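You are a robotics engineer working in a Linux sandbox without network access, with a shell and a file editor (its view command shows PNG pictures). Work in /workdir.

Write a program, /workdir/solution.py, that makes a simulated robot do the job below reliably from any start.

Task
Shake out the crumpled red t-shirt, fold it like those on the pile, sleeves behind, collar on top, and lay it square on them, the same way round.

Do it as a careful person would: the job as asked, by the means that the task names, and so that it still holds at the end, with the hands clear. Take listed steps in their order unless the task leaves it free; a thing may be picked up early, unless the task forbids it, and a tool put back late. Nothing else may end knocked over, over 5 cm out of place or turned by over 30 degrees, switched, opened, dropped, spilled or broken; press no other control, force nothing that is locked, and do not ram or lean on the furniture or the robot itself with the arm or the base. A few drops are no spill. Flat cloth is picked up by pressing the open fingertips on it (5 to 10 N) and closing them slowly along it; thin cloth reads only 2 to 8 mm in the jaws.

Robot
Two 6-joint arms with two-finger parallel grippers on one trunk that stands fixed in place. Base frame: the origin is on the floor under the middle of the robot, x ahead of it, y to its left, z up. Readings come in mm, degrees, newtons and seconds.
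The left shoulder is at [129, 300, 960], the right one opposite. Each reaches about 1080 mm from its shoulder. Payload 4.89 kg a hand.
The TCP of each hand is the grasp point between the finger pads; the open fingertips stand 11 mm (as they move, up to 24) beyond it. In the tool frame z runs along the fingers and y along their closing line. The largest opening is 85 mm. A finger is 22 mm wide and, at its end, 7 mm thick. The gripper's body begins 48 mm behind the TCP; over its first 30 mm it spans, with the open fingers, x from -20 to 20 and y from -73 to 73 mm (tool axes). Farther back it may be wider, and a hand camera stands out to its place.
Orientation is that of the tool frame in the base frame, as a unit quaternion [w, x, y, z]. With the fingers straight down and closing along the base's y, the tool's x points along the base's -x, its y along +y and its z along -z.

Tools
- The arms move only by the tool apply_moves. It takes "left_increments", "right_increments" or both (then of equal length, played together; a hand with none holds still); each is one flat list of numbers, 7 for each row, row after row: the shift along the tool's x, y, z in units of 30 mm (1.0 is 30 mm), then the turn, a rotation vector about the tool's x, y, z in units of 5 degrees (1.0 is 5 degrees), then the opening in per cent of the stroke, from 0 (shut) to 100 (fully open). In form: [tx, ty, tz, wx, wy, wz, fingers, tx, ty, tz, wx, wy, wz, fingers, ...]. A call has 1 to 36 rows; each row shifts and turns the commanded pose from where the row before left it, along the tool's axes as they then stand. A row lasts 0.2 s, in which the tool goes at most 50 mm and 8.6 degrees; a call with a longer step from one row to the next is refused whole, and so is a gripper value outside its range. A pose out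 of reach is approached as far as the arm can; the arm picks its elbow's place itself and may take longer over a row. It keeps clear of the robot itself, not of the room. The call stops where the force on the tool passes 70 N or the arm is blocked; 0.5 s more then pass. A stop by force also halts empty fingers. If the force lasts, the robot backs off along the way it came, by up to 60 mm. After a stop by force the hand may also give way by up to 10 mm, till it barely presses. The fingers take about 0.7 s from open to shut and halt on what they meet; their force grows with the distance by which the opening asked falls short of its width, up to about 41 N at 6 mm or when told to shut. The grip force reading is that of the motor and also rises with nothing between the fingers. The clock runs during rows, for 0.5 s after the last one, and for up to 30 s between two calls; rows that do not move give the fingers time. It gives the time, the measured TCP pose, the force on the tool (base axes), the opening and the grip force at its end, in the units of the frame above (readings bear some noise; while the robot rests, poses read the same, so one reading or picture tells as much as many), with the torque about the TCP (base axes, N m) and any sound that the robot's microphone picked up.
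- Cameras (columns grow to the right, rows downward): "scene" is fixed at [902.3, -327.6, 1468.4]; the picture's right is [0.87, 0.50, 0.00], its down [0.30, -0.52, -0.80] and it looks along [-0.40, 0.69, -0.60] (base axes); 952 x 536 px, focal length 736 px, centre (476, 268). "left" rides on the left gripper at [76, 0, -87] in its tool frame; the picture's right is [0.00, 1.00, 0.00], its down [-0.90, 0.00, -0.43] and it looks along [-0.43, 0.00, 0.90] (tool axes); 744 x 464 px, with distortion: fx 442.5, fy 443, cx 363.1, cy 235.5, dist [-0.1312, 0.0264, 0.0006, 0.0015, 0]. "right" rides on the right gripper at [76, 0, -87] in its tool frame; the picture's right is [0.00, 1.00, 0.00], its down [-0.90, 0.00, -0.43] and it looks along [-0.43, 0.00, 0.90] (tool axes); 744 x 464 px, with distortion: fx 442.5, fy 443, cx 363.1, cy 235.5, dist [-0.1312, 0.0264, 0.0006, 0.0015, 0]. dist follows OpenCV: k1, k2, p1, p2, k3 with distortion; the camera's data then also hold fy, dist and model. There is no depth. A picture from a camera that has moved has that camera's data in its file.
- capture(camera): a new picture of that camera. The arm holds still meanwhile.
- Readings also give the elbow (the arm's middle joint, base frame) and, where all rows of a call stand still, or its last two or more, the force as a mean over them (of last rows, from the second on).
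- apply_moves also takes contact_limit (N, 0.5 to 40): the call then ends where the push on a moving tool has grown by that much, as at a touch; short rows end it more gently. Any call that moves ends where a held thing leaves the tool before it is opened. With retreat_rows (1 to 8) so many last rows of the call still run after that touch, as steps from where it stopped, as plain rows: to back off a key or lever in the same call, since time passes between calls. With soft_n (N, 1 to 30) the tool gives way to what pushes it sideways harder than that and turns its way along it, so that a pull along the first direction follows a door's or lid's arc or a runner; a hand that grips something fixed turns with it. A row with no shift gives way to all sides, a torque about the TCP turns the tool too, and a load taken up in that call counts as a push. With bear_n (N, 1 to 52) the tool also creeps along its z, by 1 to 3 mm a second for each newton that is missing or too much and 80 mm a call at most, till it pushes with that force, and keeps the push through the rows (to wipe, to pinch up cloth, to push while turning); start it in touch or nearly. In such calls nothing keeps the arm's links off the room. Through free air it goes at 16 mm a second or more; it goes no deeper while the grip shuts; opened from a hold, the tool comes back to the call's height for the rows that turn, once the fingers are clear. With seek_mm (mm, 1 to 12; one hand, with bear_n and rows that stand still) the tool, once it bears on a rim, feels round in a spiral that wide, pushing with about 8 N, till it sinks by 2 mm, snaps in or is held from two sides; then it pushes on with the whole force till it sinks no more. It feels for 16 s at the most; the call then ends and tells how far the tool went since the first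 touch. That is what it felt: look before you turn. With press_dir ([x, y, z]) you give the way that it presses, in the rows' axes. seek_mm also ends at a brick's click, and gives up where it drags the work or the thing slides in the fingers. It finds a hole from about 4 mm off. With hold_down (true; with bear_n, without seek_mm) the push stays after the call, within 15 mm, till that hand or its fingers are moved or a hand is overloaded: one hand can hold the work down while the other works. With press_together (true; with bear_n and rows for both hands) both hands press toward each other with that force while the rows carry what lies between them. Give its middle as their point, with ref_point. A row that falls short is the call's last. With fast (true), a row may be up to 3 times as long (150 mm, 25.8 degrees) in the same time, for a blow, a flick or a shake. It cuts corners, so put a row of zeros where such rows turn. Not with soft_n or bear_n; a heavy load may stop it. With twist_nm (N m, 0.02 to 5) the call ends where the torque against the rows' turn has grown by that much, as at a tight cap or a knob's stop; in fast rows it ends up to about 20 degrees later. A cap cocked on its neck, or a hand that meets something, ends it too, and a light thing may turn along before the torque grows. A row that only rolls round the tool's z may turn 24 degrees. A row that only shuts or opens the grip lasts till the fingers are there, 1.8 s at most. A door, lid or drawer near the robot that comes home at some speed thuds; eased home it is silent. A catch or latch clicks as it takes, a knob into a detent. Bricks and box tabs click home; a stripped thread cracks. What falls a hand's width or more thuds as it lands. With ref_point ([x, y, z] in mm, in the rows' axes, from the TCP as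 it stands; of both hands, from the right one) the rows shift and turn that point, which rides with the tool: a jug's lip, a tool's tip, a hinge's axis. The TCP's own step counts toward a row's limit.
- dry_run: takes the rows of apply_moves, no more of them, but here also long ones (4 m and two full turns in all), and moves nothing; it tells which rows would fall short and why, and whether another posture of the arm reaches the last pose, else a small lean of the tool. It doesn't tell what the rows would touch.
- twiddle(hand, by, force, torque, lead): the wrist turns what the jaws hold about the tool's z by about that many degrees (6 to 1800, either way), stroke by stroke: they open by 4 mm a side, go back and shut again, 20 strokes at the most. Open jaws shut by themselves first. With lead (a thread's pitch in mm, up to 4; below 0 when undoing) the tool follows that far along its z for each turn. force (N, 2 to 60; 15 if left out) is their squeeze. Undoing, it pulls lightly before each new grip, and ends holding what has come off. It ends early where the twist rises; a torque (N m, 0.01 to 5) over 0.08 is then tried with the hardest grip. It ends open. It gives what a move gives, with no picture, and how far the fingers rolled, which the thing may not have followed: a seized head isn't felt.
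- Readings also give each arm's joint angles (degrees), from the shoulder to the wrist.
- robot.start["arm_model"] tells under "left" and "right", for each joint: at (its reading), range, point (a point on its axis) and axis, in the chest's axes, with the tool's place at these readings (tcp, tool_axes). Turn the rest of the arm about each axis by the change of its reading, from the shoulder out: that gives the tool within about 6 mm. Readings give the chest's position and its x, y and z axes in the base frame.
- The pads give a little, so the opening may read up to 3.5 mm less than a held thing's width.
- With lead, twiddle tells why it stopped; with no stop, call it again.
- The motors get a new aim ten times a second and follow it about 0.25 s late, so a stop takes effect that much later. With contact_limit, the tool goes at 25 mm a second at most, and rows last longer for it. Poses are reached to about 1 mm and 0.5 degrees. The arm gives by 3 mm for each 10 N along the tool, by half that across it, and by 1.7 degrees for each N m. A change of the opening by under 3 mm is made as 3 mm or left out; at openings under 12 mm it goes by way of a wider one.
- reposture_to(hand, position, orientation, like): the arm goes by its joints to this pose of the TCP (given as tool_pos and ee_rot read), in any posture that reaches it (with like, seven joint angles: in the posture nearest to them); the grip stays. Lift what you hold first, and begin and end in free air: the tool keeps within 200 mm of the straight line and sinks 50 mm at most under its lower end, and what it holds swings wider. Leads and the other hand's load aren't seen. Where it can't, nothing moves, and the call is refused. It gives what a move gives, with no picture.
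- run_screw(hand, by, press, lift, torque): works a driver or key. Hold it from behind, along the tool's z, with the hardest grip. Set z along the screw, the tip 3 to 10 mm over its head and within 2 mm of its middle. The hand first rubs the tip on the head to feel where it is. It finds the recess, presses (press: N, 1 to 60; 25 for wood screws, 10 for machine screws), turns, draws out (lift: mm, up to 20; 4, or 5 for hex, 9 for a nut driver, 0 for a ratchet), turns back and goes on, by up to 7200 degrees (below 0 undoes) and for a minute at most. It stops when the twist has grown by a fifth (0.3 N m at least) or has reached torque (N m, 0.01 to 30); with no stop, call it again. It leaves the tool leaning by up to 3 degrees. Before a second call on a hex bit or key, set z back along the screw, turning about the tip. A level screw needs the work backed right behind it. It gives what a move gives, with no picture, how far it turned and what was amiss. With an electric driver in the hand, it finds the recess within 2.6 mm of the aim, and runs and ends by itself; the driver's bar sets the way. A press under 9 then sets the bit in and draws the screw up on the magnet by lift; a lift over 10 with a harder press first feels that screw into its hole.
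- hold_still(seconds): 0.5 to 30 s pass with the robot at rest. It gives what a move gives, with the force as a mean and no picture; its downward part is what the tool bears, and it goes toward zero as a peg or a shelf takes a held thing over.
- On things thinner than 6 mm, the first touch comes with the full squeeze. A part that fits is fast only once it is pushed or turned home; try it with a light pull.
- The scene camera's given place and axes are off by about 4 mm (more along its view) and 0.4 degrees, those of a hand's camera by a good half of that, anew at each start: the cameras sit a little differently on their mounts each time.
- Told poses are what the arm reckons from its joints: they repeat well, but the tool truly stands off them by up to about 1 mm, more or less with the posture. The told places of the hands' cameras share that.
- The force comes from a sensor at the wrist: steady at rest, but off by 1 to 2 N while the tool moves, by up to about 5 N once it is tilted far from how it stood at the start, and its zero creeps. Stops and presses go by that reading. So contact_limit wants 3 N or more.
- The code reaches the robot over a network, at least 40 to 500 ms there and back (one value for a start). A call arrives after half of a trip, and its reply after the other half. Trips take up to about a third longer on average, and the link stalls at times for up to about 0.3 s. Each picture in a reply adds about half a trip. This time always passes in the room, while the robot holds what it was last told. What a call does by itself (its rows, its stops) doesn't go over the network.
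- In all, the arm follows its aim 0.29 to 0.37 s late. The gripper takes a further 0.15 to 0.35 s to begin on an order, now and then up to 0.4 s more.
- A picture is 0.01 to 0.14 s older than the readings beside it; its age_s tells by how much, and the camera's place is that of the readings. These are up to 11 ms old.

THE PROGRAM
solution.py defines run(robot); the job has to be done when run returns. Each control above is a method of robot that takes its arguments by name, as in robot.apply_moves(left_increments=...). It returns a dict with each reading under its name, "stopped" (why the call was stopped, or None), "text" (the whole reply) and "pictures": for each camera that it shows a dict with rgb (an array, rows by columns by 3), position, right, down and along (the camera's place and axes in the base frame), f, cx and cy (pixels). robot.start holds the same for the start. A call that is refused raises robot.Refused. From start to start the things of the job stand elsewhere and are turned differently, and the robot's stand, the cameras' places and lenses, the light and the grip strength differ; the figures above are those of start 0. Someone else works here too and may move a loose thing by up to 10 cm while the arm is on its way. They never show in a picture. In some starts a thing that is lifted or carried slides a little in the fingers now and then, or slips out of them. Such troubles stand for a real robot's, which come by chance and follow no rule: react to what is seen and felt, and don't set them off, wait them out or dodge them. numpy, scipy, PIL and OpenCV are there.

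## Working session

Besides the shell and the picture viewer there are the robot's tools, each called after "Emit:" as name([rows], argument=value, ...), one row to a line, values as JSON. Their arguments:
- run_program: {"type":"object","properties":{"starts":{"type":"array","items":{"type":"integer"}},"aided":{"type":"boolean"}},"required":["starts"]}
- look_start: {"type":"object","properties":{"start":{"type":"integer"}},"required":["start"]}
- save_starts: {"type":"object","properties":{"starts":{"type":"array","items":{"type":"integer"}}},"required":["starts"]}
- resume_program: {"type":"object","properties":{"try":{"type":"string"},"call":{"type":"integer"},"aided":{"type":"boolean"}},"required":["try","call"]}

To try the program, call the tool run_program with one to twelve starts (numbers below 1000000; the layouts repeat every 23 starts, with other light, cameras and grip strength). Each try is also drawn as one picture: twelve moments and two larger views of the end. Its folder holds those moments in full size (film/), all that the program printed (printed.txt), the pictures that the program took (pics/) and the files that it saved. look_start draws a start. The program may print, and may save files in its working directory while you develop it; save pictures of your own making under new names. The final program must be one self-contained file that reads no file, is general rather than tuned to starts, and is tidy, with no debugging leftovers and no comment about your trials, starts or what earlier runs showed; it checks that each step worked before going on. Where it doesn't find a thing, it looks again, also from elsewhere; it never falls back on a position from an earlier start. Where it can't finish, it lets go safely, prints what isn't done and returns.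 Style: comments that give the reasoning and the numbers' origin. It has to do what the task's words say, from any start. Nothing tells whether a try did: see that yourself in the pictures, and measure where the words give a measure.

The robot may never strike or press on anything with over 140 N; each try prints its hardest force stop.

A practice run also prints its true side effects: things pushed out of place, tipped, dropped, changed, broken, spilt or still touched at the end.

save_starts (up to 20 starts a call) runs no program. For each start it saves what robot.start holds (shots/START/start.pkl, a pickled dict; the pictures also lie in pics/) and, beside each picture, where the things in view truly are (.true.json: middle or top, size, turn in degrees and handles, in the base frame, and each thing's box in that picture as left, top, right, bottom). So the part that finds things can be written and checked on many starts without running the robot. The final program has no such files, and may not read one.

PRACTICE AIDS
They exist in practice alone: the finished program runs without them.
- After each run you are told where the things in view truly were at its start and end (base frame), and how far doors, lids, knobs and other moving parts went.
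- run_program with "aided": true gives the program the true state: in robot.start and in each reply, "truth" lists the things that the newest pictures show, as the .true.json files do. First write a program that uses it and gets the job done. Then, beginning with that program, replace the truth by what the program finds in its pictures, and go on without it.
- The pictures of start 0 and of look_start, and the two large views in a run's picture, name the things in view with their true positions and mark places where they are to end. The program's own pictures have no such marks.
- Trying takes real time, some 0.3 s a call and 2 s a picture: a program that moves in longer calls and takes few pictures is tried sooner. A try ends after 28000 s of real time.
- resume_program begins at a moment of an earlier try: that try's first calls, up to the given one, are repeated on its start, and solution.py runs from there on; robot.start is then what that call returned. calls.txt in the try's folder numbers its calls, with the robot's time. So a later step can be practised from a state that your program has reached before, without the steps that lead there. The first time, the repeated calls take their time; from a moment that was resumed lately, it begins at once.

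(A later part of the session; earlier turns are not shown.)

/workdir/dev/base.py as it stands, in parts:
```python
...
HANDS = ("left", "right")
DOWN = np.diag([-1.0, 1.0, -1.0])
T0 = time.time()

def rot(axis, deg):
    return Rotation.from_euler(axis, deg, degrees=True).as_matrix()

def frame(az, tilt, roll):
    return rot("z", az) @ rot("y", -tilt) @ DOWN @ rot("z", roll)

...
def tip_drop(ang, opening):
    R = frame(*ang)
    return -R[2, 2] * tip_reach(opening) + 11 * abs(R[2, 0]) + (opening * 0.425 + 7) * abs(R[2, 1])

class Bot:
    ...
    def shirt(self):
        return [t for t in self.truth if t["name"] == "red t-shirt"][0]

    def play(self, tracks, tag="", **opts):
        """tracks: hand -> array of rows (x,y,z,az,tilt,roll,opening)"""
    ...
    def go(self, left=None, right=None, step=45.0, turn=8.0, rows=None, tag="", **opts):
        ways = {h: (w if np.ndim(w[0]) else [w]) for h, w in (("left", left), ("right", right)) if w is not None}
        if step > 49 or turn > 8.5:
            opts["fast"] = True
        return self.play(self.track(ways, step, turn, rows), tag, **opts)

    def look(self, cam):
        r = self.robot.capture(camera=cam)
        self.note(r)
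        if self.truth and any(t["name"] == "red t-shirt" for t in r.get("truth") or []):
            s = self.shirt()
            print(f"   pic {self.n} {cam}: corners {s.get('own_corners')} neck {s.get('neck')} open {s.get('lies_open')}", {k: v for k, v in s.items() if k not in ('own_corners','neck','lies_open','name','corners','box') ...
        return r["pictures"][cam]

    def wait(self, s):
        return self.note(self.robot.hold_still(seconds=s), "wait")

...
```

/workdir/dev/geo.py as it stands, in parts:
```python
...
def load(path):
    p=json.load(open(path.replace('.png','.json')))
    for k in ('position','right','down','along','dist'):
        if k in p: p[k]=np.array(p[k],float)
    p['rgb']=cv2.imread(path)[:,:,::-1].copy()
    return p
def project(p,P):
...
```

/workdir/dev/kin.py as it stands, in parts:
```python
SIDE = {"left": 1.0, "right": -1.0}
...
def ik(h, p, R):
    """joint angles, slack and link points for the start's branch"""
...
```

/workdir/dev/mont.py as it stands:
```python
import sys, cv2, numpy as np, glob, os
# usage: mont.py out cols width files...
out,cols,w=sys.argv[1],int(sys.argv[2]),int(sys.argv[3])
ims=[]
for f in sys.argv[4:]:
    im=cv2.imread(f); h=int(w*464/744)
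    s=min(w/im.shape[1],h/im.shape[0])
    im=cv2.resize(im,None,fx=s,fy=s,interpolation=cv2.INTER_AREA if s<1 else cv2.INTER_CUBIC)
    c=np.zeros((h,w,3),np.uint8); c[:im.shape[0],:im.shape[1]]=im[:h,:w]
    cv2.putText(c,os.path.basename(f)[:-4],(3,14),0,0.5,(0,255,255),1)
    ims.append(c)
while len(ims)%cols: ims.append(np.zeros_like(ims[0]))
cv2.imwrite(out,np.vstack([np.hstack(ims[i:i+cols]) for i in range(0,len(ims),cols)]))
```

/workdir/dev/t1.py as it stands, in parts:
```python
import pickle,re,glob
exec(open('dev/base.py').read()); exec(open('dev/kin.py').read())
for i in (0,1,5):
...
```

```bash
cd /workdir; python3 - <<'E'
s=open('dev/base.py').read()
s=s.replace('T0 = time.time()\n','''T0 = time.time()
LOG = open("log.txt", "w")
def print(*a, **k):
    LOG.write(" ".join(str(v) for v in a) + "\\n"); LOG.flush()
''')
open('dev/base.py','w').write(s)
E
cat > dev/e2.py <<'E'
import traceback
def radial(h, p):
    return np.degrees(np.arctan2(p[1] - 420 * SIDE[h], p[0] - 60))

def pinch_ang(h, xy, along=None):
    r = radial(h, xy)
    az = r if along is None else r + (along - r + 90) % 180 - 90
    for azz in (az, az + (r - az) * .3, az + (r - az) * .6, r):
        for t in range(0, 41, 5):
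            if ik(h, np.r_[xy, 765.0], frame(azz, t, 0))[1] > 10 and ik(h, np.r_[xy, 820.0], frame(azz, t, 0))[1] > 6:
                return (azz, t, 0)
    return (r, 38, 0)

def pinch(b, pts, op=50, ztip=743.5, n=5, touch=False, via=900):
    if via:
        b.go(**{h: [[*xy, max(via, 0) , *a, op], [*xy, 762 + tip_drop(a, op), *a, op]] if ik(h, np.r_[xy, via], frame(*a))[1] > 2 else
                [[xy[0] - 40, xy[1] - 30 * SIDE[h] * -1, via, *a, op], [*xy, 762 + tip_drop(a, op), *a, op]] for h, (xy, a) in pts.items()}, step=100, turn=20, tag="hover")
    if touch:
        for h, (xy, a) in pts.items():
            b.go(**{h: [*xy, 738 + tip_drop(a, op), *a, op]}, step=5, contact_limit=4, tag="touch")
            ztip = b.pose[h][2] - tip_drop(a, op) - 2.0
    tr = {}
    for h, (xy, a) in pts.items():
        rows = [] if touch else [[*xy, z + tip_drop(a, op), *a, op] for z in (752, ztip + 2)]
        rows += [[*xy, ztip + tip_drop(a, o) + 0.01 * k, *a, o] for k, o in enumerate(np.linspace(op, 0, n + 1))]
        tr[h] = np.array(rows)
    b.play(tr, "pinch")

def corners(b, cams=("right", "left", "scene")):
    for c in cams:
        b.look(c)
        if any(t["name"] == "red t-shirt" for t in b.truth):
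            break
    return np.array(b.shirt()["own_corners"], float)

VIEW = [540, -360, 1280, 58, 90, -90, 100]
def hang(b, h="left"):
    p = b.pose[h]
    b.go(left=[[p[0] - 20, p[1], 900, p[3], 20, 0], [760, 200, 1250, -18, 60, 0], [690, 180, 1720, -20, 90, 0]],
         right=[VIEW, VIEW, VIEW], step=90, turn=20, tag="hang")

def shake(b, h, amp=70, n=3, axis=(0, 0, -1)):
    hs = [h] if isinstance(h, str) else h
    tr = {}
    for h in hs:
        p = np.r_[b.pose[h], b.grip[h]]
        q = p.copy(); q[:3] += amp * np.array(axis)
        tr[h] = np.array([q, q, p, p] * n)
    b.play(tr, "shake", fast=True)

def air_grasp(b, t, tilt, depth=0):
    az = radial("right", t)
    z = frame(az, tilt, 0)[:, 2]
    b.go(right=[*(t - 170 * z), az, tilt, 0, 100], step=100, turn=22, tag="pre")
    b.look("right")

def stretch(b, c, w, x=720, z=1500, more=80):
    A = (-5, 85, 0); B = (20, 85, 0)
    b.go(left=[x, c + w / 2, z, *A], right=[x, c - w / 2, z, *B], step=70, turn=15, tag="level")
    b.go(left=[x, c + w / 2 + more / 2, z, *A], right=[x, c - w / 2 - more / 2, z, *B], step=5, contact_limit=4, tag="stretch")

def both(b, pts, **k):
    """pts: rows of (x, z, tilt[, opening]) for both hands at their y"""
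    b.go(**{h: [[q[0], b.pose[h][1], q[1], b.pose[h][3], q[2], 0, *q[3:]] for q in pts] for h in HANDS}, **k)

def overhead(b):
    l, r = b.pose["left"], b.pose["right"]
    b.go(left=[[l[0] - 30, l[1], 900, l[3], 20, 0, 100], [650, 380, 1340, 0, 0, 0, 100]], right=[[r[0] - 30, r[1], 900, r[3], 20, 0, 100], [540, 0, 1280, 0, 0, 0, 100]], step=120, turn=20)
    b.look("left"); b.look("right"); b.look("scene")

def lay(b, fling, L=720):
    if fling:
        both(b, [(450, 1520, 85)], step=60)
        b.wait(0.5)
        tr = [(590, 1515, 85), (735, 1500, 85), (865, 1460, 85), (900, 1330, 80), (900, 1190, 72), (860, 1050, 60), (790, 930, 50), (720, 850, 40), (670, 810, 30), (640, 790, 25), (620, 780, 20)]
        both(b, tr, step=149, turn=25, tag="fling")
        b.look("scene")
        both(b, [(620, 779, 20, 60)], rows=3)
    else:
        both(b, [(880, 740 + L + 30, 85)], step=45)
        b.look("scene")
        both(b, [(880, 740 + L - 20, 85), (600, 740 + L - 280, 70), (600, 1000, 45), (700, 850, 30), (660, 785, 20)], step=45, tag="lay")
        both(b, [(660, 784, 20, 60)], rows=3)
    overhead(b)

def run(robot):
    try:
        run2(robot)
    except Exception:
        print(traceback.format_exc())

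def run2(robot):
    b = Bot(robot)
    s = b.shirt()
    exp = {758: 0, 773: 1, 760: 2, 799: 3, 789: 4, 743: 5}[int(s["centre"][0])]
    print("exp", exp)
    oc = np.array(s["own_corners"], float); c = np.array(s["centre"])
    bis = np.degrees(np.arctan2(*(c - oc[0])[1::-1])) + 51
    A = oc[0, :2] + 22 * np.array([np.cos(np.radians(bis)), np.sin(np.radians(bis))])
    var = [dict(), dict(touch=True, n=3), dict(op=40, ztip=742.5, n=2), dict(op=60, n=6), dict(op=50, ztip=742, n=4), dict()][exp]
    if exp == 5:
        top = c[:2] + [0, 0]
        b.go(left=[[*top, 930, -20, 0, 0, 100], [*top, 800, -20, 0, 0, 100], [*top, 801, -20, 0, 0, 0]], step=60, rows=[5, 3, 4])
    else:
        pinch(b, {"left": (A, pinch_ang("left", A, bis))}, **var)
    if b.r["left_width"] < 1:
        b.go(left=[*A, 790, *b.pose["left"][3:], 50], rows=3)
        b.pinch("left", A, tuple(b.pose["left"][3:]))
    hang(b)
    b.look("right")
    if exp in (0, 2, 5):
        shake(b, "left", 110, 2)
        b.look("right")
    b.wait(0.5); b.look("right"); b.look("scene")
    if exp in (1, 3):
        for az in (35, -60):
            b.go(left=[690, 180, 1720, az, 90, 0], turn=15)
            b.wait(0.5); b.look("right")
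    oc = corners(b)
    if exp == 4:
        b.go(left=[[760, 20, 1640, -25, 85, 0], [760, 560, 1050, 0, 50, 0], [760, 660, 800, 20, 25, 0], [760, 661, 800, 20, 25, 0, 60]], rows=[4, 15, 6, 3])
        b.go(left=[[700, 560, 950, 0, 10, 0, 100], [650, 380, 1340, 0, 0, 0, 100]], right=[[540, 0, 1280, 0, 0, 0, 100]] * 2, step=120, turn=22)
        b.look("left"); b.look("right")
        oc = corners(b)
        pts = {}
        hem = sorted([oc[0], oc[1]], key=lambda p: -p[1])
        cen = np.array(b.shirt()["centre"])
        p = hem[1][:2]; p = p + 18 * (cen[:2] - p) / np.linalg.norm(cen[:2] - p)
        q = hem[0][:2]; q = q + 18 * (cen[:2] - q) / np.linalg.norm(cen[:2] - q)
        pinch(b, {"left": (q, pinch_ang("left", q)), "right": (p, pinch_ang("right", p))})
        stretch(b, 200, 420, more=140)
        lay(b, False)
        return
    k = 1 if exp in (1, 2, 3) else int(np.argmin(oc[:, 2]))
    t = oc[k] + [0, 0, 15 if k == 1 and exp != 5 else 30]
    tilt = 90 if t[2] > 900 else 65
    air_grasp(b, t, tilt)
    oc = np.array(b.shirt()["own_corners"], float)
    t = oc[k] + [0, 0, 15 if k == 1 and exp != 5 else 30]
    az = b.pose["right"][3]; z = frame(az, tilt, 0)[:, 2]
    b.go(right=[[*(t - 5 * z), az, tilt, 0, 100], [*(t - 5.1 * z), az, tilt, 0, 100], [*(t - 12 * z), az, tilt, 0, 0]], rows=[5, 1, 4], tag="air")
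    b.look("right")
    d = np.linalg.norm(b.pose["left"][:3] - b.pose["right"][:3])
    print("d", d)
    if exp == 5:
        b.go(left=[690, 181, 1720, -20, 90, 0, 100], rows=3)
        b.go(left=[560, 480, 1280, -58, 90, 90, 100], right=[680, 0, 1720, 30, 90, 0], step=90, turn=20)
        b.wait(1); b.look("left"); b.look("scene"); b.wait(.5); b.look("left")
        return
    stretch(b, 200 if d < 700 else 130, d - 50, more=140, x=720 if d < 700 else 700)
    if exp in (1, 2):
        shake(b, HANDS, 100, 2)
    b.look("scene"); b.look("left")
    lay(b, exp in (2, 3), 720 if d < 700 else 580)
E
cat dev/base.py dev/kin.py dev/e2.py > solution.py
cat > dev/kinfake.py <<'E'
import pickle, json, sys, copy, os
src=open('solution.py').read()
os.chdir('out')
exec(src)
import builtins
class Fake:
    class Refused(Exception): pass
    def __init__(s,i):
        s.start=pickle.load(open(f'../shots/{i}/start.pkl','rb'))
        s.truth=json.load(open(f'../shots/{i}/pics/000_left.true.json'))['things']
        s.start['truth']=s.truth; s.r=dict(s.start); s.t=0; s.n=0
    def apply_moves(s,fast=False,**k):
        s.n+=1; n=0
        for h in HANDS:
            if h+'_increments' not in k: continue
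            w,x,y,z=s.r[h+'_ee_rot']; R=Rotation.from_quat([x,y,z,w]).as_matrix(); p=np.array(s.r[h+'_tool_pos'])
            rows=np.reshape(k[h+'_increments'],(-1,7)); n=len(rows); bad=None
            for j,r in enumerate(rows):
                assert np.linalg.norm(r[:3])*30<=(150 if fast else 50) and np.linalg.norm(r[3:6])*5<=(25.8 if fast else 8.6),(r,fast)
                p=p+R@r[:3]*30; R=R@Rotation.from_rotvec(r[3:6]*5,degrees=True).as_matrix()
                q,sl,rho,caps=ik(h,p,R)
                if sl<0 or rho<170 or abs(q[5])>175 or abs(q[4]-90)>72 or q[2]>160: bad=(s.n,h,j,np.round(p),np.round(q),round(sl),round(rho))
            if bad: builtins.print('  BAD',*bad)
            x,y,z,w=Rotation.from_matrix(R).as_quat(); s.r[h+'_ee_rot']=[w,x,y,z]; s.r[h+'_tool_pos']=list(p); s.r[h+'_width']=max(4,r[6]*.85)
        s.t+=n*.2+.8; s.r['t']=s.t
        return dict(s.r)
    def capture(s,camera):
        s.t+=.45
        th=[t for t in s.truth if t['name']=='red t-shirt'][0]
        L=np.array(s.r['left_tool_pos'])
        if L[2]>1600: th['own_corners']=[list(L),list(L+[30,30,-470]),list(L+[0,0,-620]),list(L+[0,0,-900])]
        elif s.t>10: th['own_corners']=[[760,650,745],[780,150,745],[0,0,0],[0,0,0]]
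        return dict(stopped=None,text='',truth=s.truth,pictures={camera:None})
    def hold_still(s,seconds): s.t+=seconds+.8; return dict(s.r)
for i in sys.argv[1:]:
    f=Fake(int(i)); run2(f); builtins.print(i,round(f.t))
E
python3 dev/kinfake.py 0 1 3 7 8 20
```

```text
  BAD 3 right 18 [ 540. -360. 1280.] [-43.  -5.  95.   1.  11.  90.] 266 381
  BAD 5 right 0 [ 546. -288. 1220.] [ -33.  -16.  131.  134.    4. -145.] 477 356
0 41
  BAD 4 right 18 [ 540. -360. 1280.] [-43.  -5.  95.   1.  11.  90.] 266 381
  BAD 5 left 3 [ 690.  180. 1720.] [ 28.  40.   0. 130. 153.   0.] -48 574
  BAD 6 left 6 [ 690.  180. 1720.] [-12.  37.   0. 127.  18.   0.] -6 510
  BAD 7 right 0 [ 551. -269. 1277.] [-30.  -0. 122. 212.   5. -72.] 422 356
1 47
  BAD 3 right 19 [ 540. -360. 1280.] [-43.  -5.  95.   1.  11.  90.] 266 381
  BAD 5 right 0 [ 551. -269. 1277.] [-30.  -0. 122. 212.   5. -72.] 422 356
  BAD 10 left 4 [ 450.  473. 1520.] [-80. -45. 103. 105.   7. -43.] 308 167
3 40
  BAD 3 right 18 [ 540. -360. 1280.] [-43.  -5.  95.   1.  11.  90.] 266 381
  BAD 4 left 3 [ 690.  180. 1720.] [ 28.  40.   0. 130. 153.   0.] -48 574
  BAD 5 left 6 [ 690.  180. 1720.] [-12.  37.   0. 127.  18.  -0.] -6 510
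  BAD 6 right 0 [ 551. -269. 1277.] [-30.  -0. 122. 212.   5. -72.] 422 356
  BAD 10 left 4 [ 450.  473. 1520.] [-80. -45. 103. 105.   7. -43.] 308 167
7 43
  BAD 3 right 19 [ 540. -360. 1280.] [-43.  -5.  95.   1.  11.  90.] 266 381
  BAD 5 right 0 [ 540. -315. 1280.] [ -37.  -24.  121.  109.   12. -156.] 411 339
8 47
  BAD 2 right 18 [ 540. -360. 1280.] [-43.  -5.  95.   1.  11.  90.] 266 381
  BAD 4 right 0 [ 546. -288. 1220.] [ -33.  -16.  131.  134.    4. -145.] 477 356
  BAD 7 left 8 [ 573.  450. 1324.] [-49.   3.  81.  -6.  14.  99.] 195 435
  BAD 7 right 9 [ 680.   -0. 1720.] [ 21.  37.   0. 127.  81.   0.] -5 508
20 28
```

```bash
cd /workdir; cat > dev/t2.py <<'E'
import os,sys; sys.path.insert(0,'dev')
from geo import *
src=open('dev/base.py').read()+open('dev/kin.py').read(); os.chdir('out'); exec(src); del print
def cam(q):
    R=frame(*q[3:6]); return dict(position=q[:3]+R@[76,0,-87],right=R@[0,1,0],down=R@[-.903,0,-.43],along=R@[-.43,0,.903],f=442.5,cx=363,cy=235,dist=[-0.1312, 0.0264, 0.0006, 0.0015, 0])
rng=np.random.default_rng(0)
P=np.array([[712+a,172+b,z] for z,w in ((790,60),(1100,150),(1400,130),(1720,20)) for a,b in ((w,0),(-w,0),(0,w),(0,-w))])
def score(q):
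    j,sl,rho,caps=ik('right',q[:3],frame(*q[3:]))
    uv=project(cam(q),P)
    m=min(uv[:,0].min(),744-uv[:,0].max(),uv[:,1].min(),290-uv[:,1].max())
    return min(m,(rho-200)/2,135-j[2],(55-abs(j[4]-90))*2,160-abs(j[5]),250-j[3]),j,m,rho
for roll in (-90,0,90):
    best=None
    for it in range(9000):
        q=np.r_[rng.uniform([200,-600,1000,-20,40],[800,0,1600,90,110]),roll] if best is None or it<3000 else best[1]+rng.normal(size=6)*[20,20,20,3,3,2]*rng.random()
        s=score(q)
        if best is None or s[0]>best[0][0]: best=(s,q)
    print(np.round(best[1]),np.round(best[0][0]),np.round(best[0][1]),best[0][2:])
E
python3 dev/t2.py
```

```text
[   4. -790. 1520.   42.   80. -110.] 88.0 [-127.   38.    0.  -42.   80.   72.] (np.float64(88.42607364965289), np.float64(579.2052655555252))
[ -339. -1048.  1376.    36.    84.  -114.] 93.0 [-136.   60.    0.  -24.   82.   67.] (np.float64(92.95183158583208), np.float64(971.8127494727903))
[ 203. -613. 1604.   72.   63.  107.] 92.0 [-99.  22.   0. -41.  81. -68.] (np.float64(91.85407766578479), np.float64(404.32122418225805))
```

```bash
cd /workdir; sed -i 's/return min(m,(rho-200)\/2,/return min(m,sl,(q[0]-250),(j[0]+50)*2,(rho-200)\/2,/' dev/t2.py; python3 dev/t2.py
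```

```text
[ 365.  -37. 1646.   21.   62.  -96.] 62.0 [ 47.  -3.  45. 102. 113. -83.] (np.float64(62.452585792669055), np.float64(324.9274906634688))
[ 470. -709. 1424.   75.   67.   33.] -36.0 [ -68.   40.    0.  -21.   56. -131.] (np.float64(-35.80322371384523), np.float64(613.9822580325039))
[ 392.  -37. 1653.   41.   59.   94.] 51.0 [29. -3. 42. 97. 80. 88.] (np.float64(51.02243718250216), np.float64(302.18985261070367))
```

```bash
cd /workdir; sed -i 's/^VIEW = .*/VIEW = [420, -70, 1330, 22, 70, -90, 100]/; s/1720/1700/g; s/for az in (35, -60)/for az in (25, -55)/; s/b.go(left=\[690, 180, 1700, az, 90, 0\]/b.go(left=[660, 180, 1685, az, 90, 0]/; s/(450, 1520, 85)/(540, 1520, 80)/; s/tr = \[(590, 1515, 85), (735, 1500, 85), (865, 1460, 85)/tr = [(600, 1515, 82), (740, 1500, 85), (875, 1455, 85)/; s/left=\[560, 480, 1280, -58, 90, 90, 100\], right=\[680, 0, 1700, 30, 90, 0\]/left=[450, 340, 1330, -40, 70, 90, 100], right=[670, -20, 1700, 30, 90, 0]/' dev/e2.py; cat dev/base.py dev/kin.py dev/e2.py > solution.py; python3 dev/kinfake.py 0 1 3 7 8 20
```

```text
0 40
1 46
3 40
7 42
8 46
20 28
```

Emit:
run_program(starts=[0,1,3,7,8,20], aided=true)

```text
start 0: the program ran to its end; ended at 52 s after 26 calls; force stops 0; side effects: none; picture: runs/008_start0/film.png
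truly, at the start (base frame, mm): red t-shirt middle [758.0, 295.0, 774.0], its own corners (two of the hem, then the upper outer ends) [[867.0, 195.0, 742.0], [879.0, 365.0, 742.0], [770.0, 276.0, 777.0], [700.0, 189.0, 789.0]], the middle of its top edge [769.0, 349.0, 802.0], 15% lying open; folded red t-shirt middle [851.0, -233.0, 769.0], turned -89.0 degrees; folded red t-shirt middle [857.0, -228.0, 749.0], turned -91.0 degrees
truly, at the end (base frame, mm): red t-shirt middle [790.0, 525.0, 766.0], its own corners (two of the hem, then the upper outer ends) [[692.0, 525.0, 770.0], [836.0, 633.0, 741.0], [776.0, 616.0, 741.0], [873.0, 459.0, 741.0]], the middle of its top edge [800.0, 557.0, 741.0], 19% lying open

start 1: the program ran to its end; ended at 43 s after 32 calls; force stops 0; side effects: none; picture: runs/008_start1/film.png
truly, at the start (base frame, mm): red t-shirt middle [773.0, 256.0, 774.0], its own corners (two of the hem, then the upper outer ends) [[853.0, 131.0, 742.0], [909.0, 291.0, 742.0], [780.0, 234.0, 777.0], [690.0, 169.0, 790.0]], the middle of its top edge [799.0, 305.0, 802.0], 15% lying open
truly, at the end (base frame, mm): red t-shirt middle [623.0, 129.0, 758.0], its own corners (two of the hem, then the upper outer ends) [[689.0, 410.0, 758.0], [682.0, 351.0, 744.0], [751.0, 67.0, 753.0], [557.0, 102.0, 734.0]], the middle of its top edge [566.0, -63.0, 708.0], 26% lying open

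start 3: the program ran to its end; ended at 42 s after 28 calls; force stops 0; side effects: none; picture: runs/008_start3/film.png
truly, at the start (base frame, mm): red t-shirt middle [760.0, 278.0, 774.0], its own corners (two of the hem, then the upper outer ends) [[894.0, 215.0, 742.0], [856.0, 380.0, 742.0], [777.0, 263.0, 777.0], [736.0, 160.0, 790.0]], the middle of its top edge [755.0, 333.0, 802.0], 15% lying open
truly, at the end (base frame, mm): red t-shirt middle [820.0, 462.0, 761.0], its own corners (two of the hem, then the upper outer ends) [[639.0, 429.0, 769.0], [1019.0, 392.0, 755.0], [620.0, 528.0, 741.0], [800.0, 358.0, 745.0]], the middle of its top edge [716.0, 441.0, 742.0], 23% lying open

start 7: the program ran to its end; ended at 49 s after 31 calls; force stops 0; side effects: none; picture: runs/008_start7/film.png
truly, at the start (base frame, mm): red t-shirt middle [799.0, 338.0, 774.0], its own corners (two of the hem, then the upper outer ends) [[861.0, 204.0, 742.0], [939.0, 355.0, 742.0], [803.0, 316.0, 777.0], [705.0, 264.0, 789.0]], the middle of its top edge [831.0, 384.0, 802.0], 15% lying open; folded red t-shirt middle [851.0, -133.0, 769.0], turned -89.0 degrees; folded red t-shirt middle [857.0, -128.0, 749.0], turned -91.0 degrees
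truly, at the end (base frame, mm): red t-shirt middle [823.0, 228.0, 753.0], its own corners (two of the hem, then the upper outer ends) [[653.0, 399.0, 747.0], [602.0, 14.0, 756.0], [949.0, 8.0, 783.0], [936.0, 457.0, 741.0]], the middle of its top edge [711.0, 188.0, 742.0], 44% lying open

start 8: the program ran to its end; ended at 24 s after 15 calls; force stops 0; side effects: none; picture: runs/008_start8/film.png
truly, at the start (base frame, mm): red t-shirt middle [789.0, 181.0, 774.0], its own corners (two of the hem, then the upper outer ends) [[841.0, 43.0, 742.0], [930.0, 188.0, 742.0], [791.0, 159.0, 777.0], [690.0, 114.0, 790.0]], the middle of its top edge [824.0, 224.0, 802.0], 15% lying open; folded red t-shirt middle [851.0, -333.0, 769.0], turned -89.0 degrees
truly, at the end (base frame, mm): red t-shirt middle [758.0, 384.0, 764.0], its own corners (two of the hem, then the upper outer ends) [[869.0, 585.0, 742.0], [841.0, 436.0, 742.0], [819.0, 180.0, 744.0], [814.0, 238.0, 770.0]], the middle of its top edge [713.0, 186.0, 772.0], 23% lying open

start 20: the program ran to its end; ended at 27 s after 20 calls; force stops 0; side effects: work shirt is still touched; picture: runs/008_start20/film.png
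truly, at the start (base frame, mm): red t-shirt middle [743.0, 140.0, 774.0], its own corners (two of the hem, then the upper outer ends) [[845.0, 33.0, 742.0], [870.0, 201.0, 742.0], [754.0, 120.0, 777.0], [678.0, 39.0, 789.0]], the middle of its top edge [759.0, 193.0, 802.0], 15% lying open
truly, at the end (base frame, mm): red t-shirt middle [676.0, 5.0, 1302.0], its own corners (two of the hem, then the upper outer ends) [[685.0, 90.0, 1331.0], [684.0, -8.0, 1676.0], [701.0, 58.0, 1191.0], [599.0, 0.0, 974.0]], the middle of its top edge [651.0, 33.0, 1060.0], 8% lying open
```

```bash
cd /workdir; cat > dev/lg.sh <<'E'
#!/bin/bash
sed -E 's/\.[0-9]+([],])/\1/g; s/, /,/g; s/stopped in row ([0-9]+) \((left|right) hand\): the force on the tool changed.*tool got/STOP\1/; s/\{.centre.*//' $1 | grep -v "    off" | cut -c1-${2:-190}
E
chmod +x dev/lg.sh; for i in 0 7; do echo == $i; dev/lg.sh runs/008_start$i/log.txt; done; for i in 1 3 8 20; do echo == $i; dev/lg.sh runs/008_start$i/log.txt | grep -E "pinch|air|stretch|Error|^d |hang"; done;  python3 dev/mont.py out/a.png 4 400 $(ls runs/008_start0/pics/*.png | tail -n +4) ; python3 dev/mont.py out/b.png 4 400 $(ls runs/008_start7/pics/*.png | tail -n +4)
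```

```text
== 0
exp 0
[1 t=2.5 real=22] hover L [845,192,784] w=42.7 F=[-0,0,1] R [554,-77,1046] w=85.2 F=[0,0,0] 
[2 t=11.1 real=279] pinch L [845,193,769] w=6.0 F=[1,0,5] R [554,-77,1046] w=85.2 F=[0,0,0] 
[3 t=15.6 real=457] hang L [689,179,1699] w=5.3 F=[-0,1,-0] R [420,-70,1329] w=85.2 F=[2,0,-0] 
   pic 4 right: corners [[720,170,1720],[774,155,1279],[724,268,929],[720,100,1153]] neck [789,186,1004] open 0.07 
[5 t=18.9 real=515] shake L [690,180,1699] w=4.1 F=[-1,2,-0] R [420,-70,1329] w=85.2 F=[2,1,-0] 
   pic 6 right: corners [[720,170,1720],[739,100,1286],[782,195,929],[657,113,1154]] neck [768,117,1002] open 0.06 
[7 t=20.7 real=561] wait L [690,179,1699] w=4.1 F=[-1,1,-0] R [420,-70,1329] w=85.2 F=[2,0,-0] 
   pic 8 right: corners [[720,170,1720],[743,102,1285],[773,207,928],[662,104,1155]] neck [769,122,1002] open 0.06 
   pic 9 scene: corners [[720,170,1720],[743,100,1286],[780,202,929],[659,107,1154]] neck [769,119,1002] open 0.06 
   pic 10 right: corners [[720,170,1720],[741,99,1286],[782,199,929],[658,108,1155]] neck [767,117,1002] open 0.06 
[11 t=24.1 real=620] pre L [689,180,1699] w=4.1 F=[-1,2,-0] R [652,88,959] w=85.2 F=[2,0,0] 
   pic 12 right: corners [[720,170,1720],[741,101,1285],[776,202,928],[659,107,1154]] neck [766,120,1002] open 0.06 
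[13 t=29.4 real=731] air L [689,179,1699] w=4.1 F=[-1,2,-0] R [766,194,957] w=18.0 F=[2,0,0] 
   pic 14 right: corners [[720,170,1720],[731,100,1285],[806,216,932],[652,133,1153]] neck [752,123,1000] open 0.06 
d 746.1081583896146
[15 t=33.0 real=860] level L [699,477,1499] w=4.1 F=[-1,0,0] R [700,-217,1499] w=6.5 F=[2,2,-1] 
[16 t=35.8 real=961] stretch L [700,525,1499] w=4.1 F=[-1,1,0] R [700,-264,1500] w=0.0 F=[2,1,-0] stopped in row 10 (right hand): the held thing left the tool; the commanded pose is now the 
   pic 17 scene: corners [[734,522,1518],[782,676,1109],[679,710,750],[736,705,993]] neck [637,715,851] open 0.1 
   pic 18 left: corners [[734,522,1518],[754,552,1078],[737,426,741],[649,436,963]] neck [719,314,825] open 0.09 
[19 t=38.9 real=1036]  L [879,525,1350] w=4.1 F=[-1,1,-0] R [879,-263,1351] w=0.0 F=[2,1,-0] 
   pic 20 scene: corners [[914,523,1368],[831,591,940],[776,616,741],[843,469,802]] neck [800,556,742] open 0.13 
[21 t=44.9 real=1157] lay L [660,526,786] w=4.1 F=[1,1,4] R [663,-263,795] w=0.0 F=[4,-0,20] 
[22 t=48.0 real=1213]  L [660,525,784] w=51.1 F=[0,0,0] R [657,-265,775] w=52.3 F=[0,-2,5] 
[23 t=50.5 real=1235]  L [651,380,1339] w=85.2 F=[0,0,-0] R [540,-1,1279] w=85.2 F=[-0,-0,-0] 
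   pic 24 left: corners [[692,525,770],[836,633,741],[776,616,741],[873,459,741]] neck [800,557,741] open 0.19 
   pic 25 right: corners [[692,525,770],[836,633,741],[776,616,741],[873,459,741]] neck [800,557,741] open 0.19 
   pic 26 scene: corners [[692,525,770],[836,633,741],[776,616,741],[873,459,741]] neck [800,557,741] open 0.19 
== 7
exp 3
[1 t=2.5 real=24] hover L [839,209,782] w=51.5 F=[0,-0,0] R [558,-40,1038] w=85.1 F=[-0,-0,0] 
[2 t=11.3 real=275] pinch L [840,209,770] w=8.1 F=[0,0,8] R [558,-41,1038] w=85.1 F=[0,0,-0] 
[3 t=15.6 real=425] hang L [688,180,1700] w=4.4 F=[-2,-0,-1] R [420,-69,1330] w=85.1 F=[-3,1,-1] 
   pic 4 right: corners [[723,160,1720],[758,138,1285],[745,260,931],[673,84,1155]] neck [779,220,1009] open 0.07 
[5 t=17.2 real=469] wait L [689,180,1699] w=4.4 F=[-3,0,-1] R [419,-69,1330] w=85.1 F=[-4,1,-1] 
   pic 6 right: corners [[723,159,1719],[726,100,1290],[768,207,928],[641,116,1154]] neck [759,143,1002] open 0.06 
   pic 7 scene: corners [[723,159,1719],[734,98,1291],[765,194,928],[653,101,1155]] neck [765,143,1003] open 0.06 
[8 t=19.6 real=517]  L [660,179,1684] w=4.4 F=[-3,-1,0] R [420,-70,1330] w=85.1 F=[-4,0,-1] 
[9 t=20.8 real=550] wait L [659,180,1684] w=4.4 F=[-3,-1,0] R [419,-69,1330] w=85.1 F=[-4,0,-1] 
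   pic 10 right: corners [[699,189,1704],[743,143,1276],[709,241,913],[674,94,1140]] neck [742,197,987] open 0.06 
[11 t=23.2 real=600]  L [658,180,1684] w=3.9 F=[-2,0,-2] R [419,-69,1330] w=85.1 F=[-4,1,-0] 
[12 t=24.4 real=635] wait L [659,180,1684] w=3.9 F=[-2,0,-2] R [419,-69,1330] w=85.1 F=[-4,1,-0] 
   pic 13 right: corners [[675,142,1703],[672,80,1274],[735,169,911],[602,99,1139]] neck [723,113,988] open 0.06 
   pic 14 right: corners [[675,142,1703],[671,82,1273],[725,171,911],[600,101,1139]] neck [717,119,987] open 0.06 
[15 t=26.9 real=698] pre L [659,180,1684] w=3.9 F=[-2,0,-2] R [539,-25,1287] w=85.1 F=[-5,1,-0] 
   pic 16 right: corners [[675,142,1703],[659,84,1274],[735,163,911],[589,118,1139]] neck [710,109,987] open 0.06 
[17 t=31.1 real=781] air L [659,180,1684] w=3.9 F=[-2,0,-2] R [650,76,1289] w=2.3 F=[-5,1,-0] 
   pic 18 right: corners [[675,142,1703],[662,88,1267],[738,160,912],[590,119,1139]] neck [716,108,988] open 0.06 
d 409.4608282335684
[19 t=33.1 real=839] level L [719,379,1499] w=3.9 F=[-2,-0,0] R [719,20,1499] w=2.3 F=[-5,1,-2] 
[20 t=35.6 real=916] stretch L [719,410,1499] w=3.9 F=[-3,-4,0] R [720,-9,1499] w=2.3 F=[-5,4,-2] STOP9
   pic 21 scene: corners [[760,396,1515],[734,-3,1476],[766,-25,931],[693,439,959]] neck [728,201,838] open 0.08 
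   pic 22 left: corners [[760,396,1515],[734,-3,1476],[781,-31,932],[697,431,958]] neck [729,202,838] open 0.09 
[23 t=38.0 real=988]  L [540,409,1519] w=3.9 F=[-2,-4,1] R [538,-9,1521] w=2.3 F=[-4,4,-2] 
[24 t=39.2 real=1021] wait L [540,409,1519] w=3.9 F=[-2,-3,0] R [539,-9,1521] w=2.3 F=[-4,4,-2] 
[25 t=42.3 real=1086] fling L [618,412,781] w=3.9 F=[1,-3,3] R [619,-7,781] w=2.3 F=[-0,4,0] 
   pic 26 scene: corners [[650,401,749],[606,-11,758],[949,8,783],[936,457,741]] neck [710,187,742] open 0.43 
[27 t=45.4 real=1137]  L [618,413,779] w=51.3 F=[0,-0,0] R [619,-8,780] w=51.5 F=[-0,0,-0] 
[28 t=47.7 real=1161]  L [649,380,1339] w=85.1 F=[-0,0,0] R [539,0,1280] w=85.1 F=[-0,0,-0] 
   pic 29 left: corners [[653,399,747],[602,14,756],[949,8,783],[936,457,741]] neck [711,188,742] open 0.44 
   pic 30 right: corners [[653,399,747],[602,14,756],[949,8,783],[936,457,741]] neck [711,188,742] open 0.44 
   pic 31 scene: corners [[653,399,747],[602,14,756],[949,8,783],[936,457,741]] neck [711,188,742] open 0.44 
== 1
[3 t=7.2 real=140] pinch L [830,132,771] w=4.0 F=[0,-0,1] R [471,-46,1106] w=85.2 F=[0,-0,-0] 
[4 t=11.5 real=267] hang L [687,183,1699] w=4.0 F=[0,0,-2] R [420,-70,1329] w=85.2 F=[-0,0,-1] 
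[18 t=24.5 real=588] air L [657,183,1683] w=3.2 F=[0,-0,-1] R [675,88,1280] w=2.4 F=[-0,1,-1] 
d 414.7707372036788
[21 t=28.7 real=705] stretch L [717,408,1498] w=3.6 F=[0,-3,-0] R [720,-4,1499] w=2.4 F=[-0,4,-3] STOP7
== 3
[2 t=7.0 real=146] pinch L [875,206,769] w=4.0 F=[0,0,5] R [473,-22,1104] w=85.2 F=[-0,-0,-0] 
[3 t=12.2 real=278] hang L [689,180,1699] w=3.6 F=[-1,1,-2] R [420,-69,1329] w=85.2 F=[-0,0,-0] 
[13 t=21.2 real=489] air L [690,179,1700] w=3.6 F=[-1,1,-2] R [750,95,1291] w=0.0 F=[0,0,0] 
d 422.1193322460086
[16 t=26.9 real=619] stretch L [720,456,1500] w=3.6 F=[-0,0,-2] R [719,-55,1501] w=0.0 F=[0,-0,0] 
== 8
[2 t=6.2 real=138] pinch L [820,50,769] w=4.1 F=[0,-0,7] R [542,-143,1034] w=85.3 F=[-0,-0,0] 
[3 t=10.7 real=271] hang L [688,180,1699] w=4.1 F=[1,-1,-0] R [420,-70,1329] w=85.3 F=[-3,2,0] 
    pinch(b,{"left": (q,pinch_ang("left",q)),"right": (p,pinch_ang("right",p))})
  File "solution.py",line 199,in pinch
    b.play(tr,"pinch")
== 20
[2 t=10.5 real=316] hang L [689,180,1699] w=10.1 F=[2,-2,4] R [420,-70,1329] w=85.3 F=[-0,-0,0] 
[12 t=19.5 real=595] air L [689,180,1699] w=10.1 F=[3,-2,4] R [741,122,1190] w=2.9 F=[-0,0,0] 
d 514.9447579259604
```

View /workdir/out/a.png

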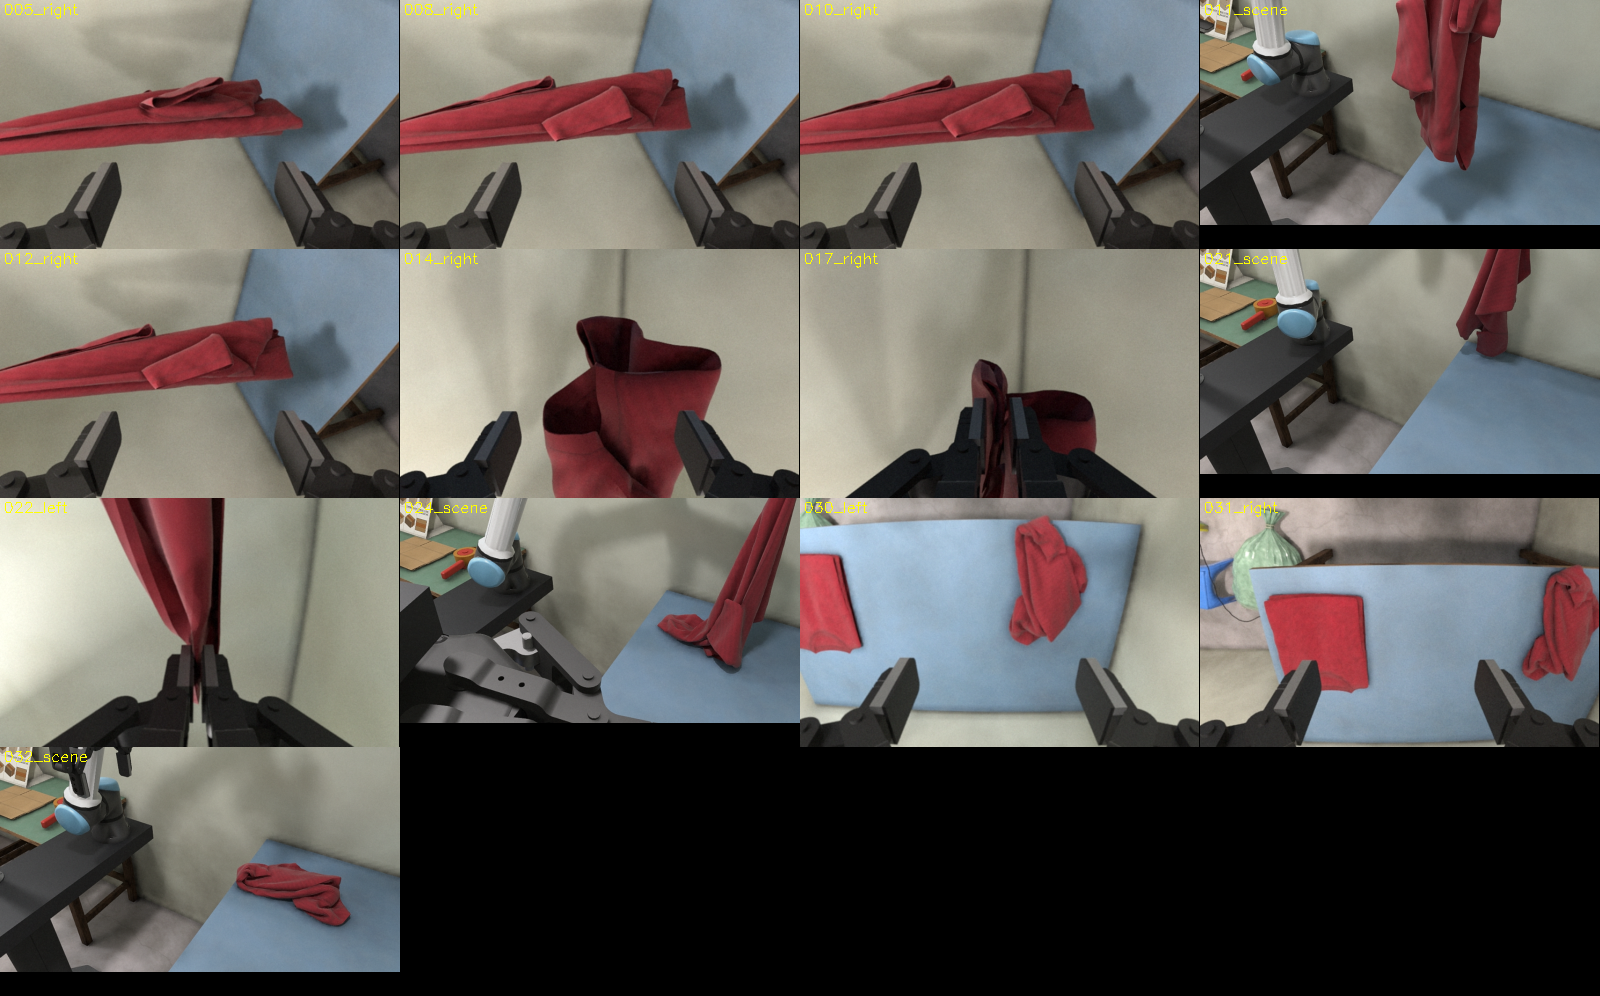

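View /workdir/out/b.png

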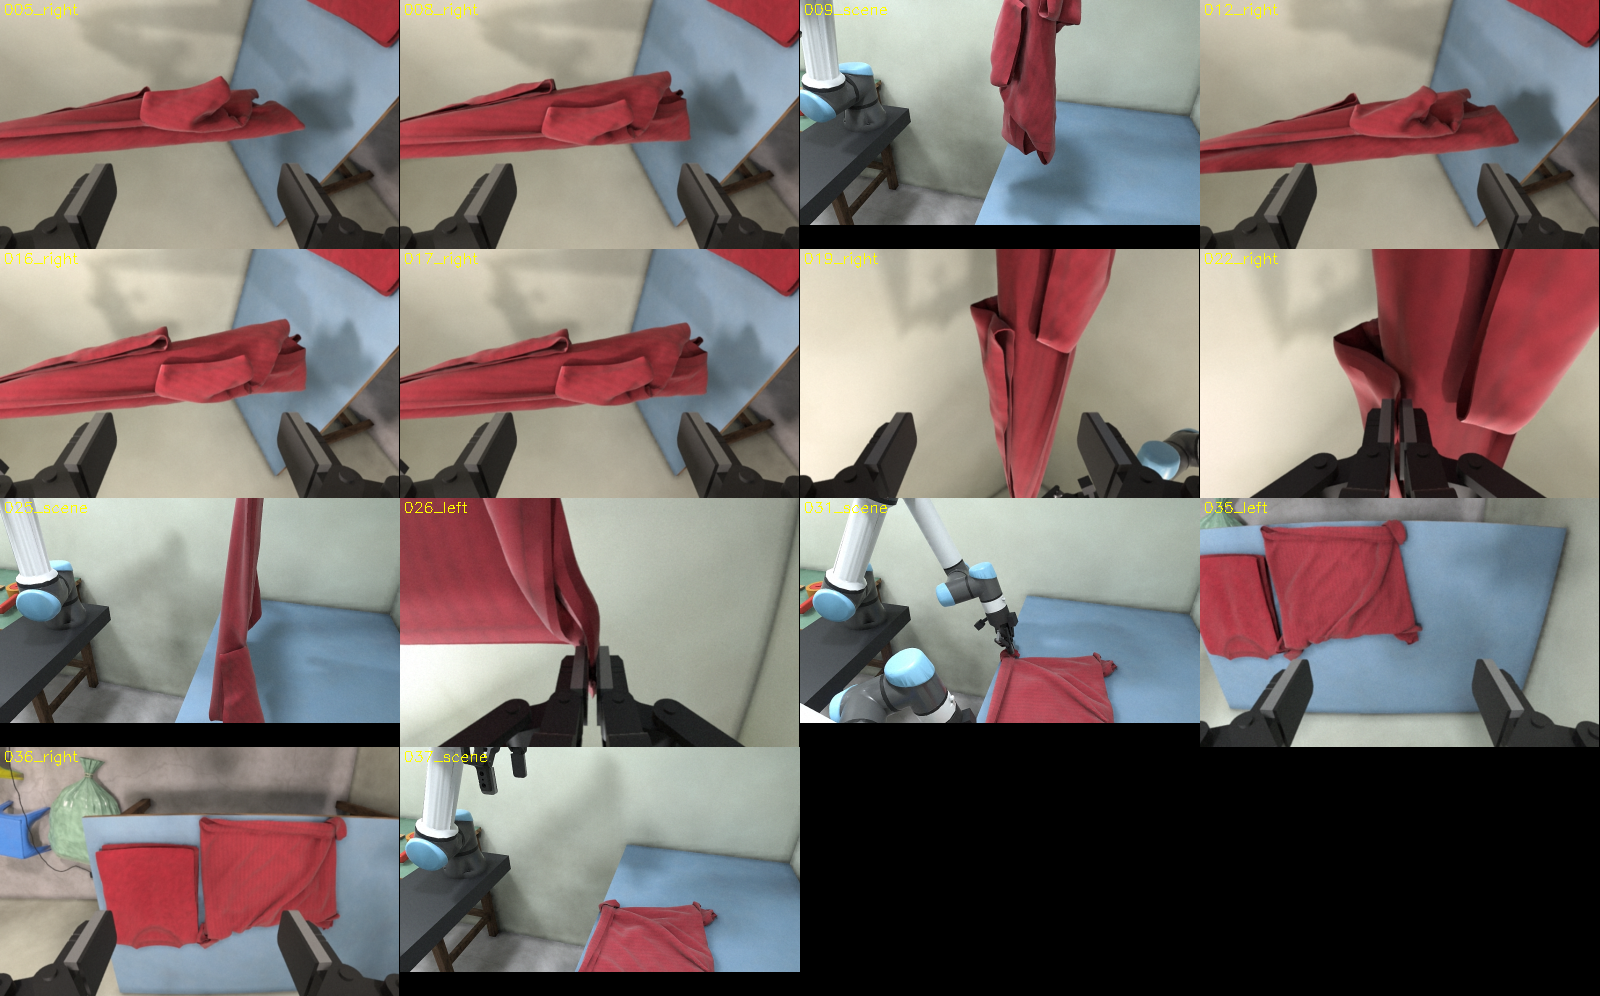

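```bash
cd /workdir; dev/lg.sh runs/008_start8/log.txt | tail -22 | cut -c1-170; dev/lg.sh runs/008_start1/log.txt | grep -E "pic" | sed -n '1,2p;6,20p'; dev/lg.sh runs/008_start20/log.txt | grep -E "pic" | sed -n '1p;5p;7,20p';  python3 dev/mont.py out/a.png 4 400 $(ls runs/008_start1/pics/*.png | tail -n 8) $(ls runs/008_start8/pics/*.png | tail -n 4)  $(ls runs/008_start20/pics/*.png | tail -n 8)
```

```text
   pic 13 right: corners [[869,585,742],[841,436,742],[819,180,744],[814,238,770]] neck [713,186,772] open 0.23 
[14 t=24.0 real=521] hover L [852,551,926] w=43.2 F=[-0,-1,0] R [748,342,952] w=42.4 F=[-0,0,0] stopped in row 8 (left hand): the arm was blocked (forearm on something ou
Traceback (most recent call last):
  File "solution.py",line 260,in run
    run2(robot)
    ~~~~^^^^^^^
  File "solution.py",line 302,in run2
    pinch(b,{"left": (q,pinch_ang("left",q)),"right": (p,pinch_ang("right",p))})
    ~~~~~^^^^^^^^^^^^^^^^^^^^^^^^^^^^^^^^^^^^^^^^^^^^^^^^^^^^^^^^^^^^^^^^^^^^^^^^^^^^^
  File "solution.py",line 199,in pinch
    b.play(tr,"pinch")
    ~~~~~~^^^^^^^^^^^^^
  File "solution.py",line 87,in play
    r = self.note(self.robot.apply_moves(**args,**opts),tag)
                  ~~~~~~~~~~~~~~~~~~~~~~^^^^^^^^^^^^^^^^
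Refused: row 1 steps farther than a row can; nothing moved

   pic 5 right: corners [[716,174,1720],[772,180,1280],[724,284,930],[660,128,1150]] neck [785,212,1007] open 0.06 
   pic 7 right: corners [[717,174,1719],[752,123,1284],[772,196,927],[618,166,1155]] neck [750,130,1001] open 0.07 
   pic 15 right: corners [[676,152,1703],[701,103,1266],[728,169,910],[601,113,1137]] neck [704,113,987] open 0.06 
   pic 17 right: corners [[677,152,1703],[685,95,1266],[736,155,910],[583,159,1138]] neck [690,100,986] open 0.07 
   pic 19 right: corners [[676,152,1703],[713,100,1266],[739,189,910],[610,125,1135]] neck [726,105,990] open 0.06 
   pic 23 scene: corners [[758,402,1514],[829,349,1095],[754,63,995],[667,21,1307]] neck [710,-60,1211] open 0.14 
   pic 24 left: corners [[758,402,1514],[828,348,1095],[753,61,995],[667,25,1307]] neck [706,-55,1210] open 0.14 
   pic 26 scene: corners [[920,401,1505],[1020,348,1095],[978,58,988],[832,29,1297]] neck [872,-50,1198] open 0.17 
   pic 30 left: corners [[689,410,758],[682,351,744],[751,67,753],[557,102,734]] neck [566,-63,708] open 0.26 
   pic 31 right: corners [[689,410,758],[682,351,744],[751,67,753],[557,102,734]] neck [566,-63,708] open 0.26 
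   pic 32 scene: corners [[689,410,758],[682,351,744],[751,67,753],[557,102,734]] neck [566,-63,708] open 0.26 
   pic 3 right: corners [[808,125,1314],[739,136,1163],[733,162,1710],[720,100,1647]] neck [727,192,1692] open 0.07 
   pic 9 right: corners [[815,136,1311],[749,131,1161],[734,161,1709],[716,100,1645]] neck [728,192,1692] open 0.08 
   pic 13 right: corners [[817,139,1312],[754,138,1166],[734,161,1709],[716,100,1645]] neck [728,192,1692] open 0.08 
   pic 17 left: corners [[688,93,1332],[684,-8,1676],[705,63,1191],[592,10,975]] neck [661,40,1060] open 0.09 
   pic 18 scene: corners [[690,90,1332],[684,-8,1676],[708,59,1191],[593,4,975]] neck [667,33,1059] open 0.09 
   pic 20 left: corners [[684,89,1331],[684,-8,1676],[699,58,1191],[601,-2,974]] neck [649,32,1060] open 0.09 
```

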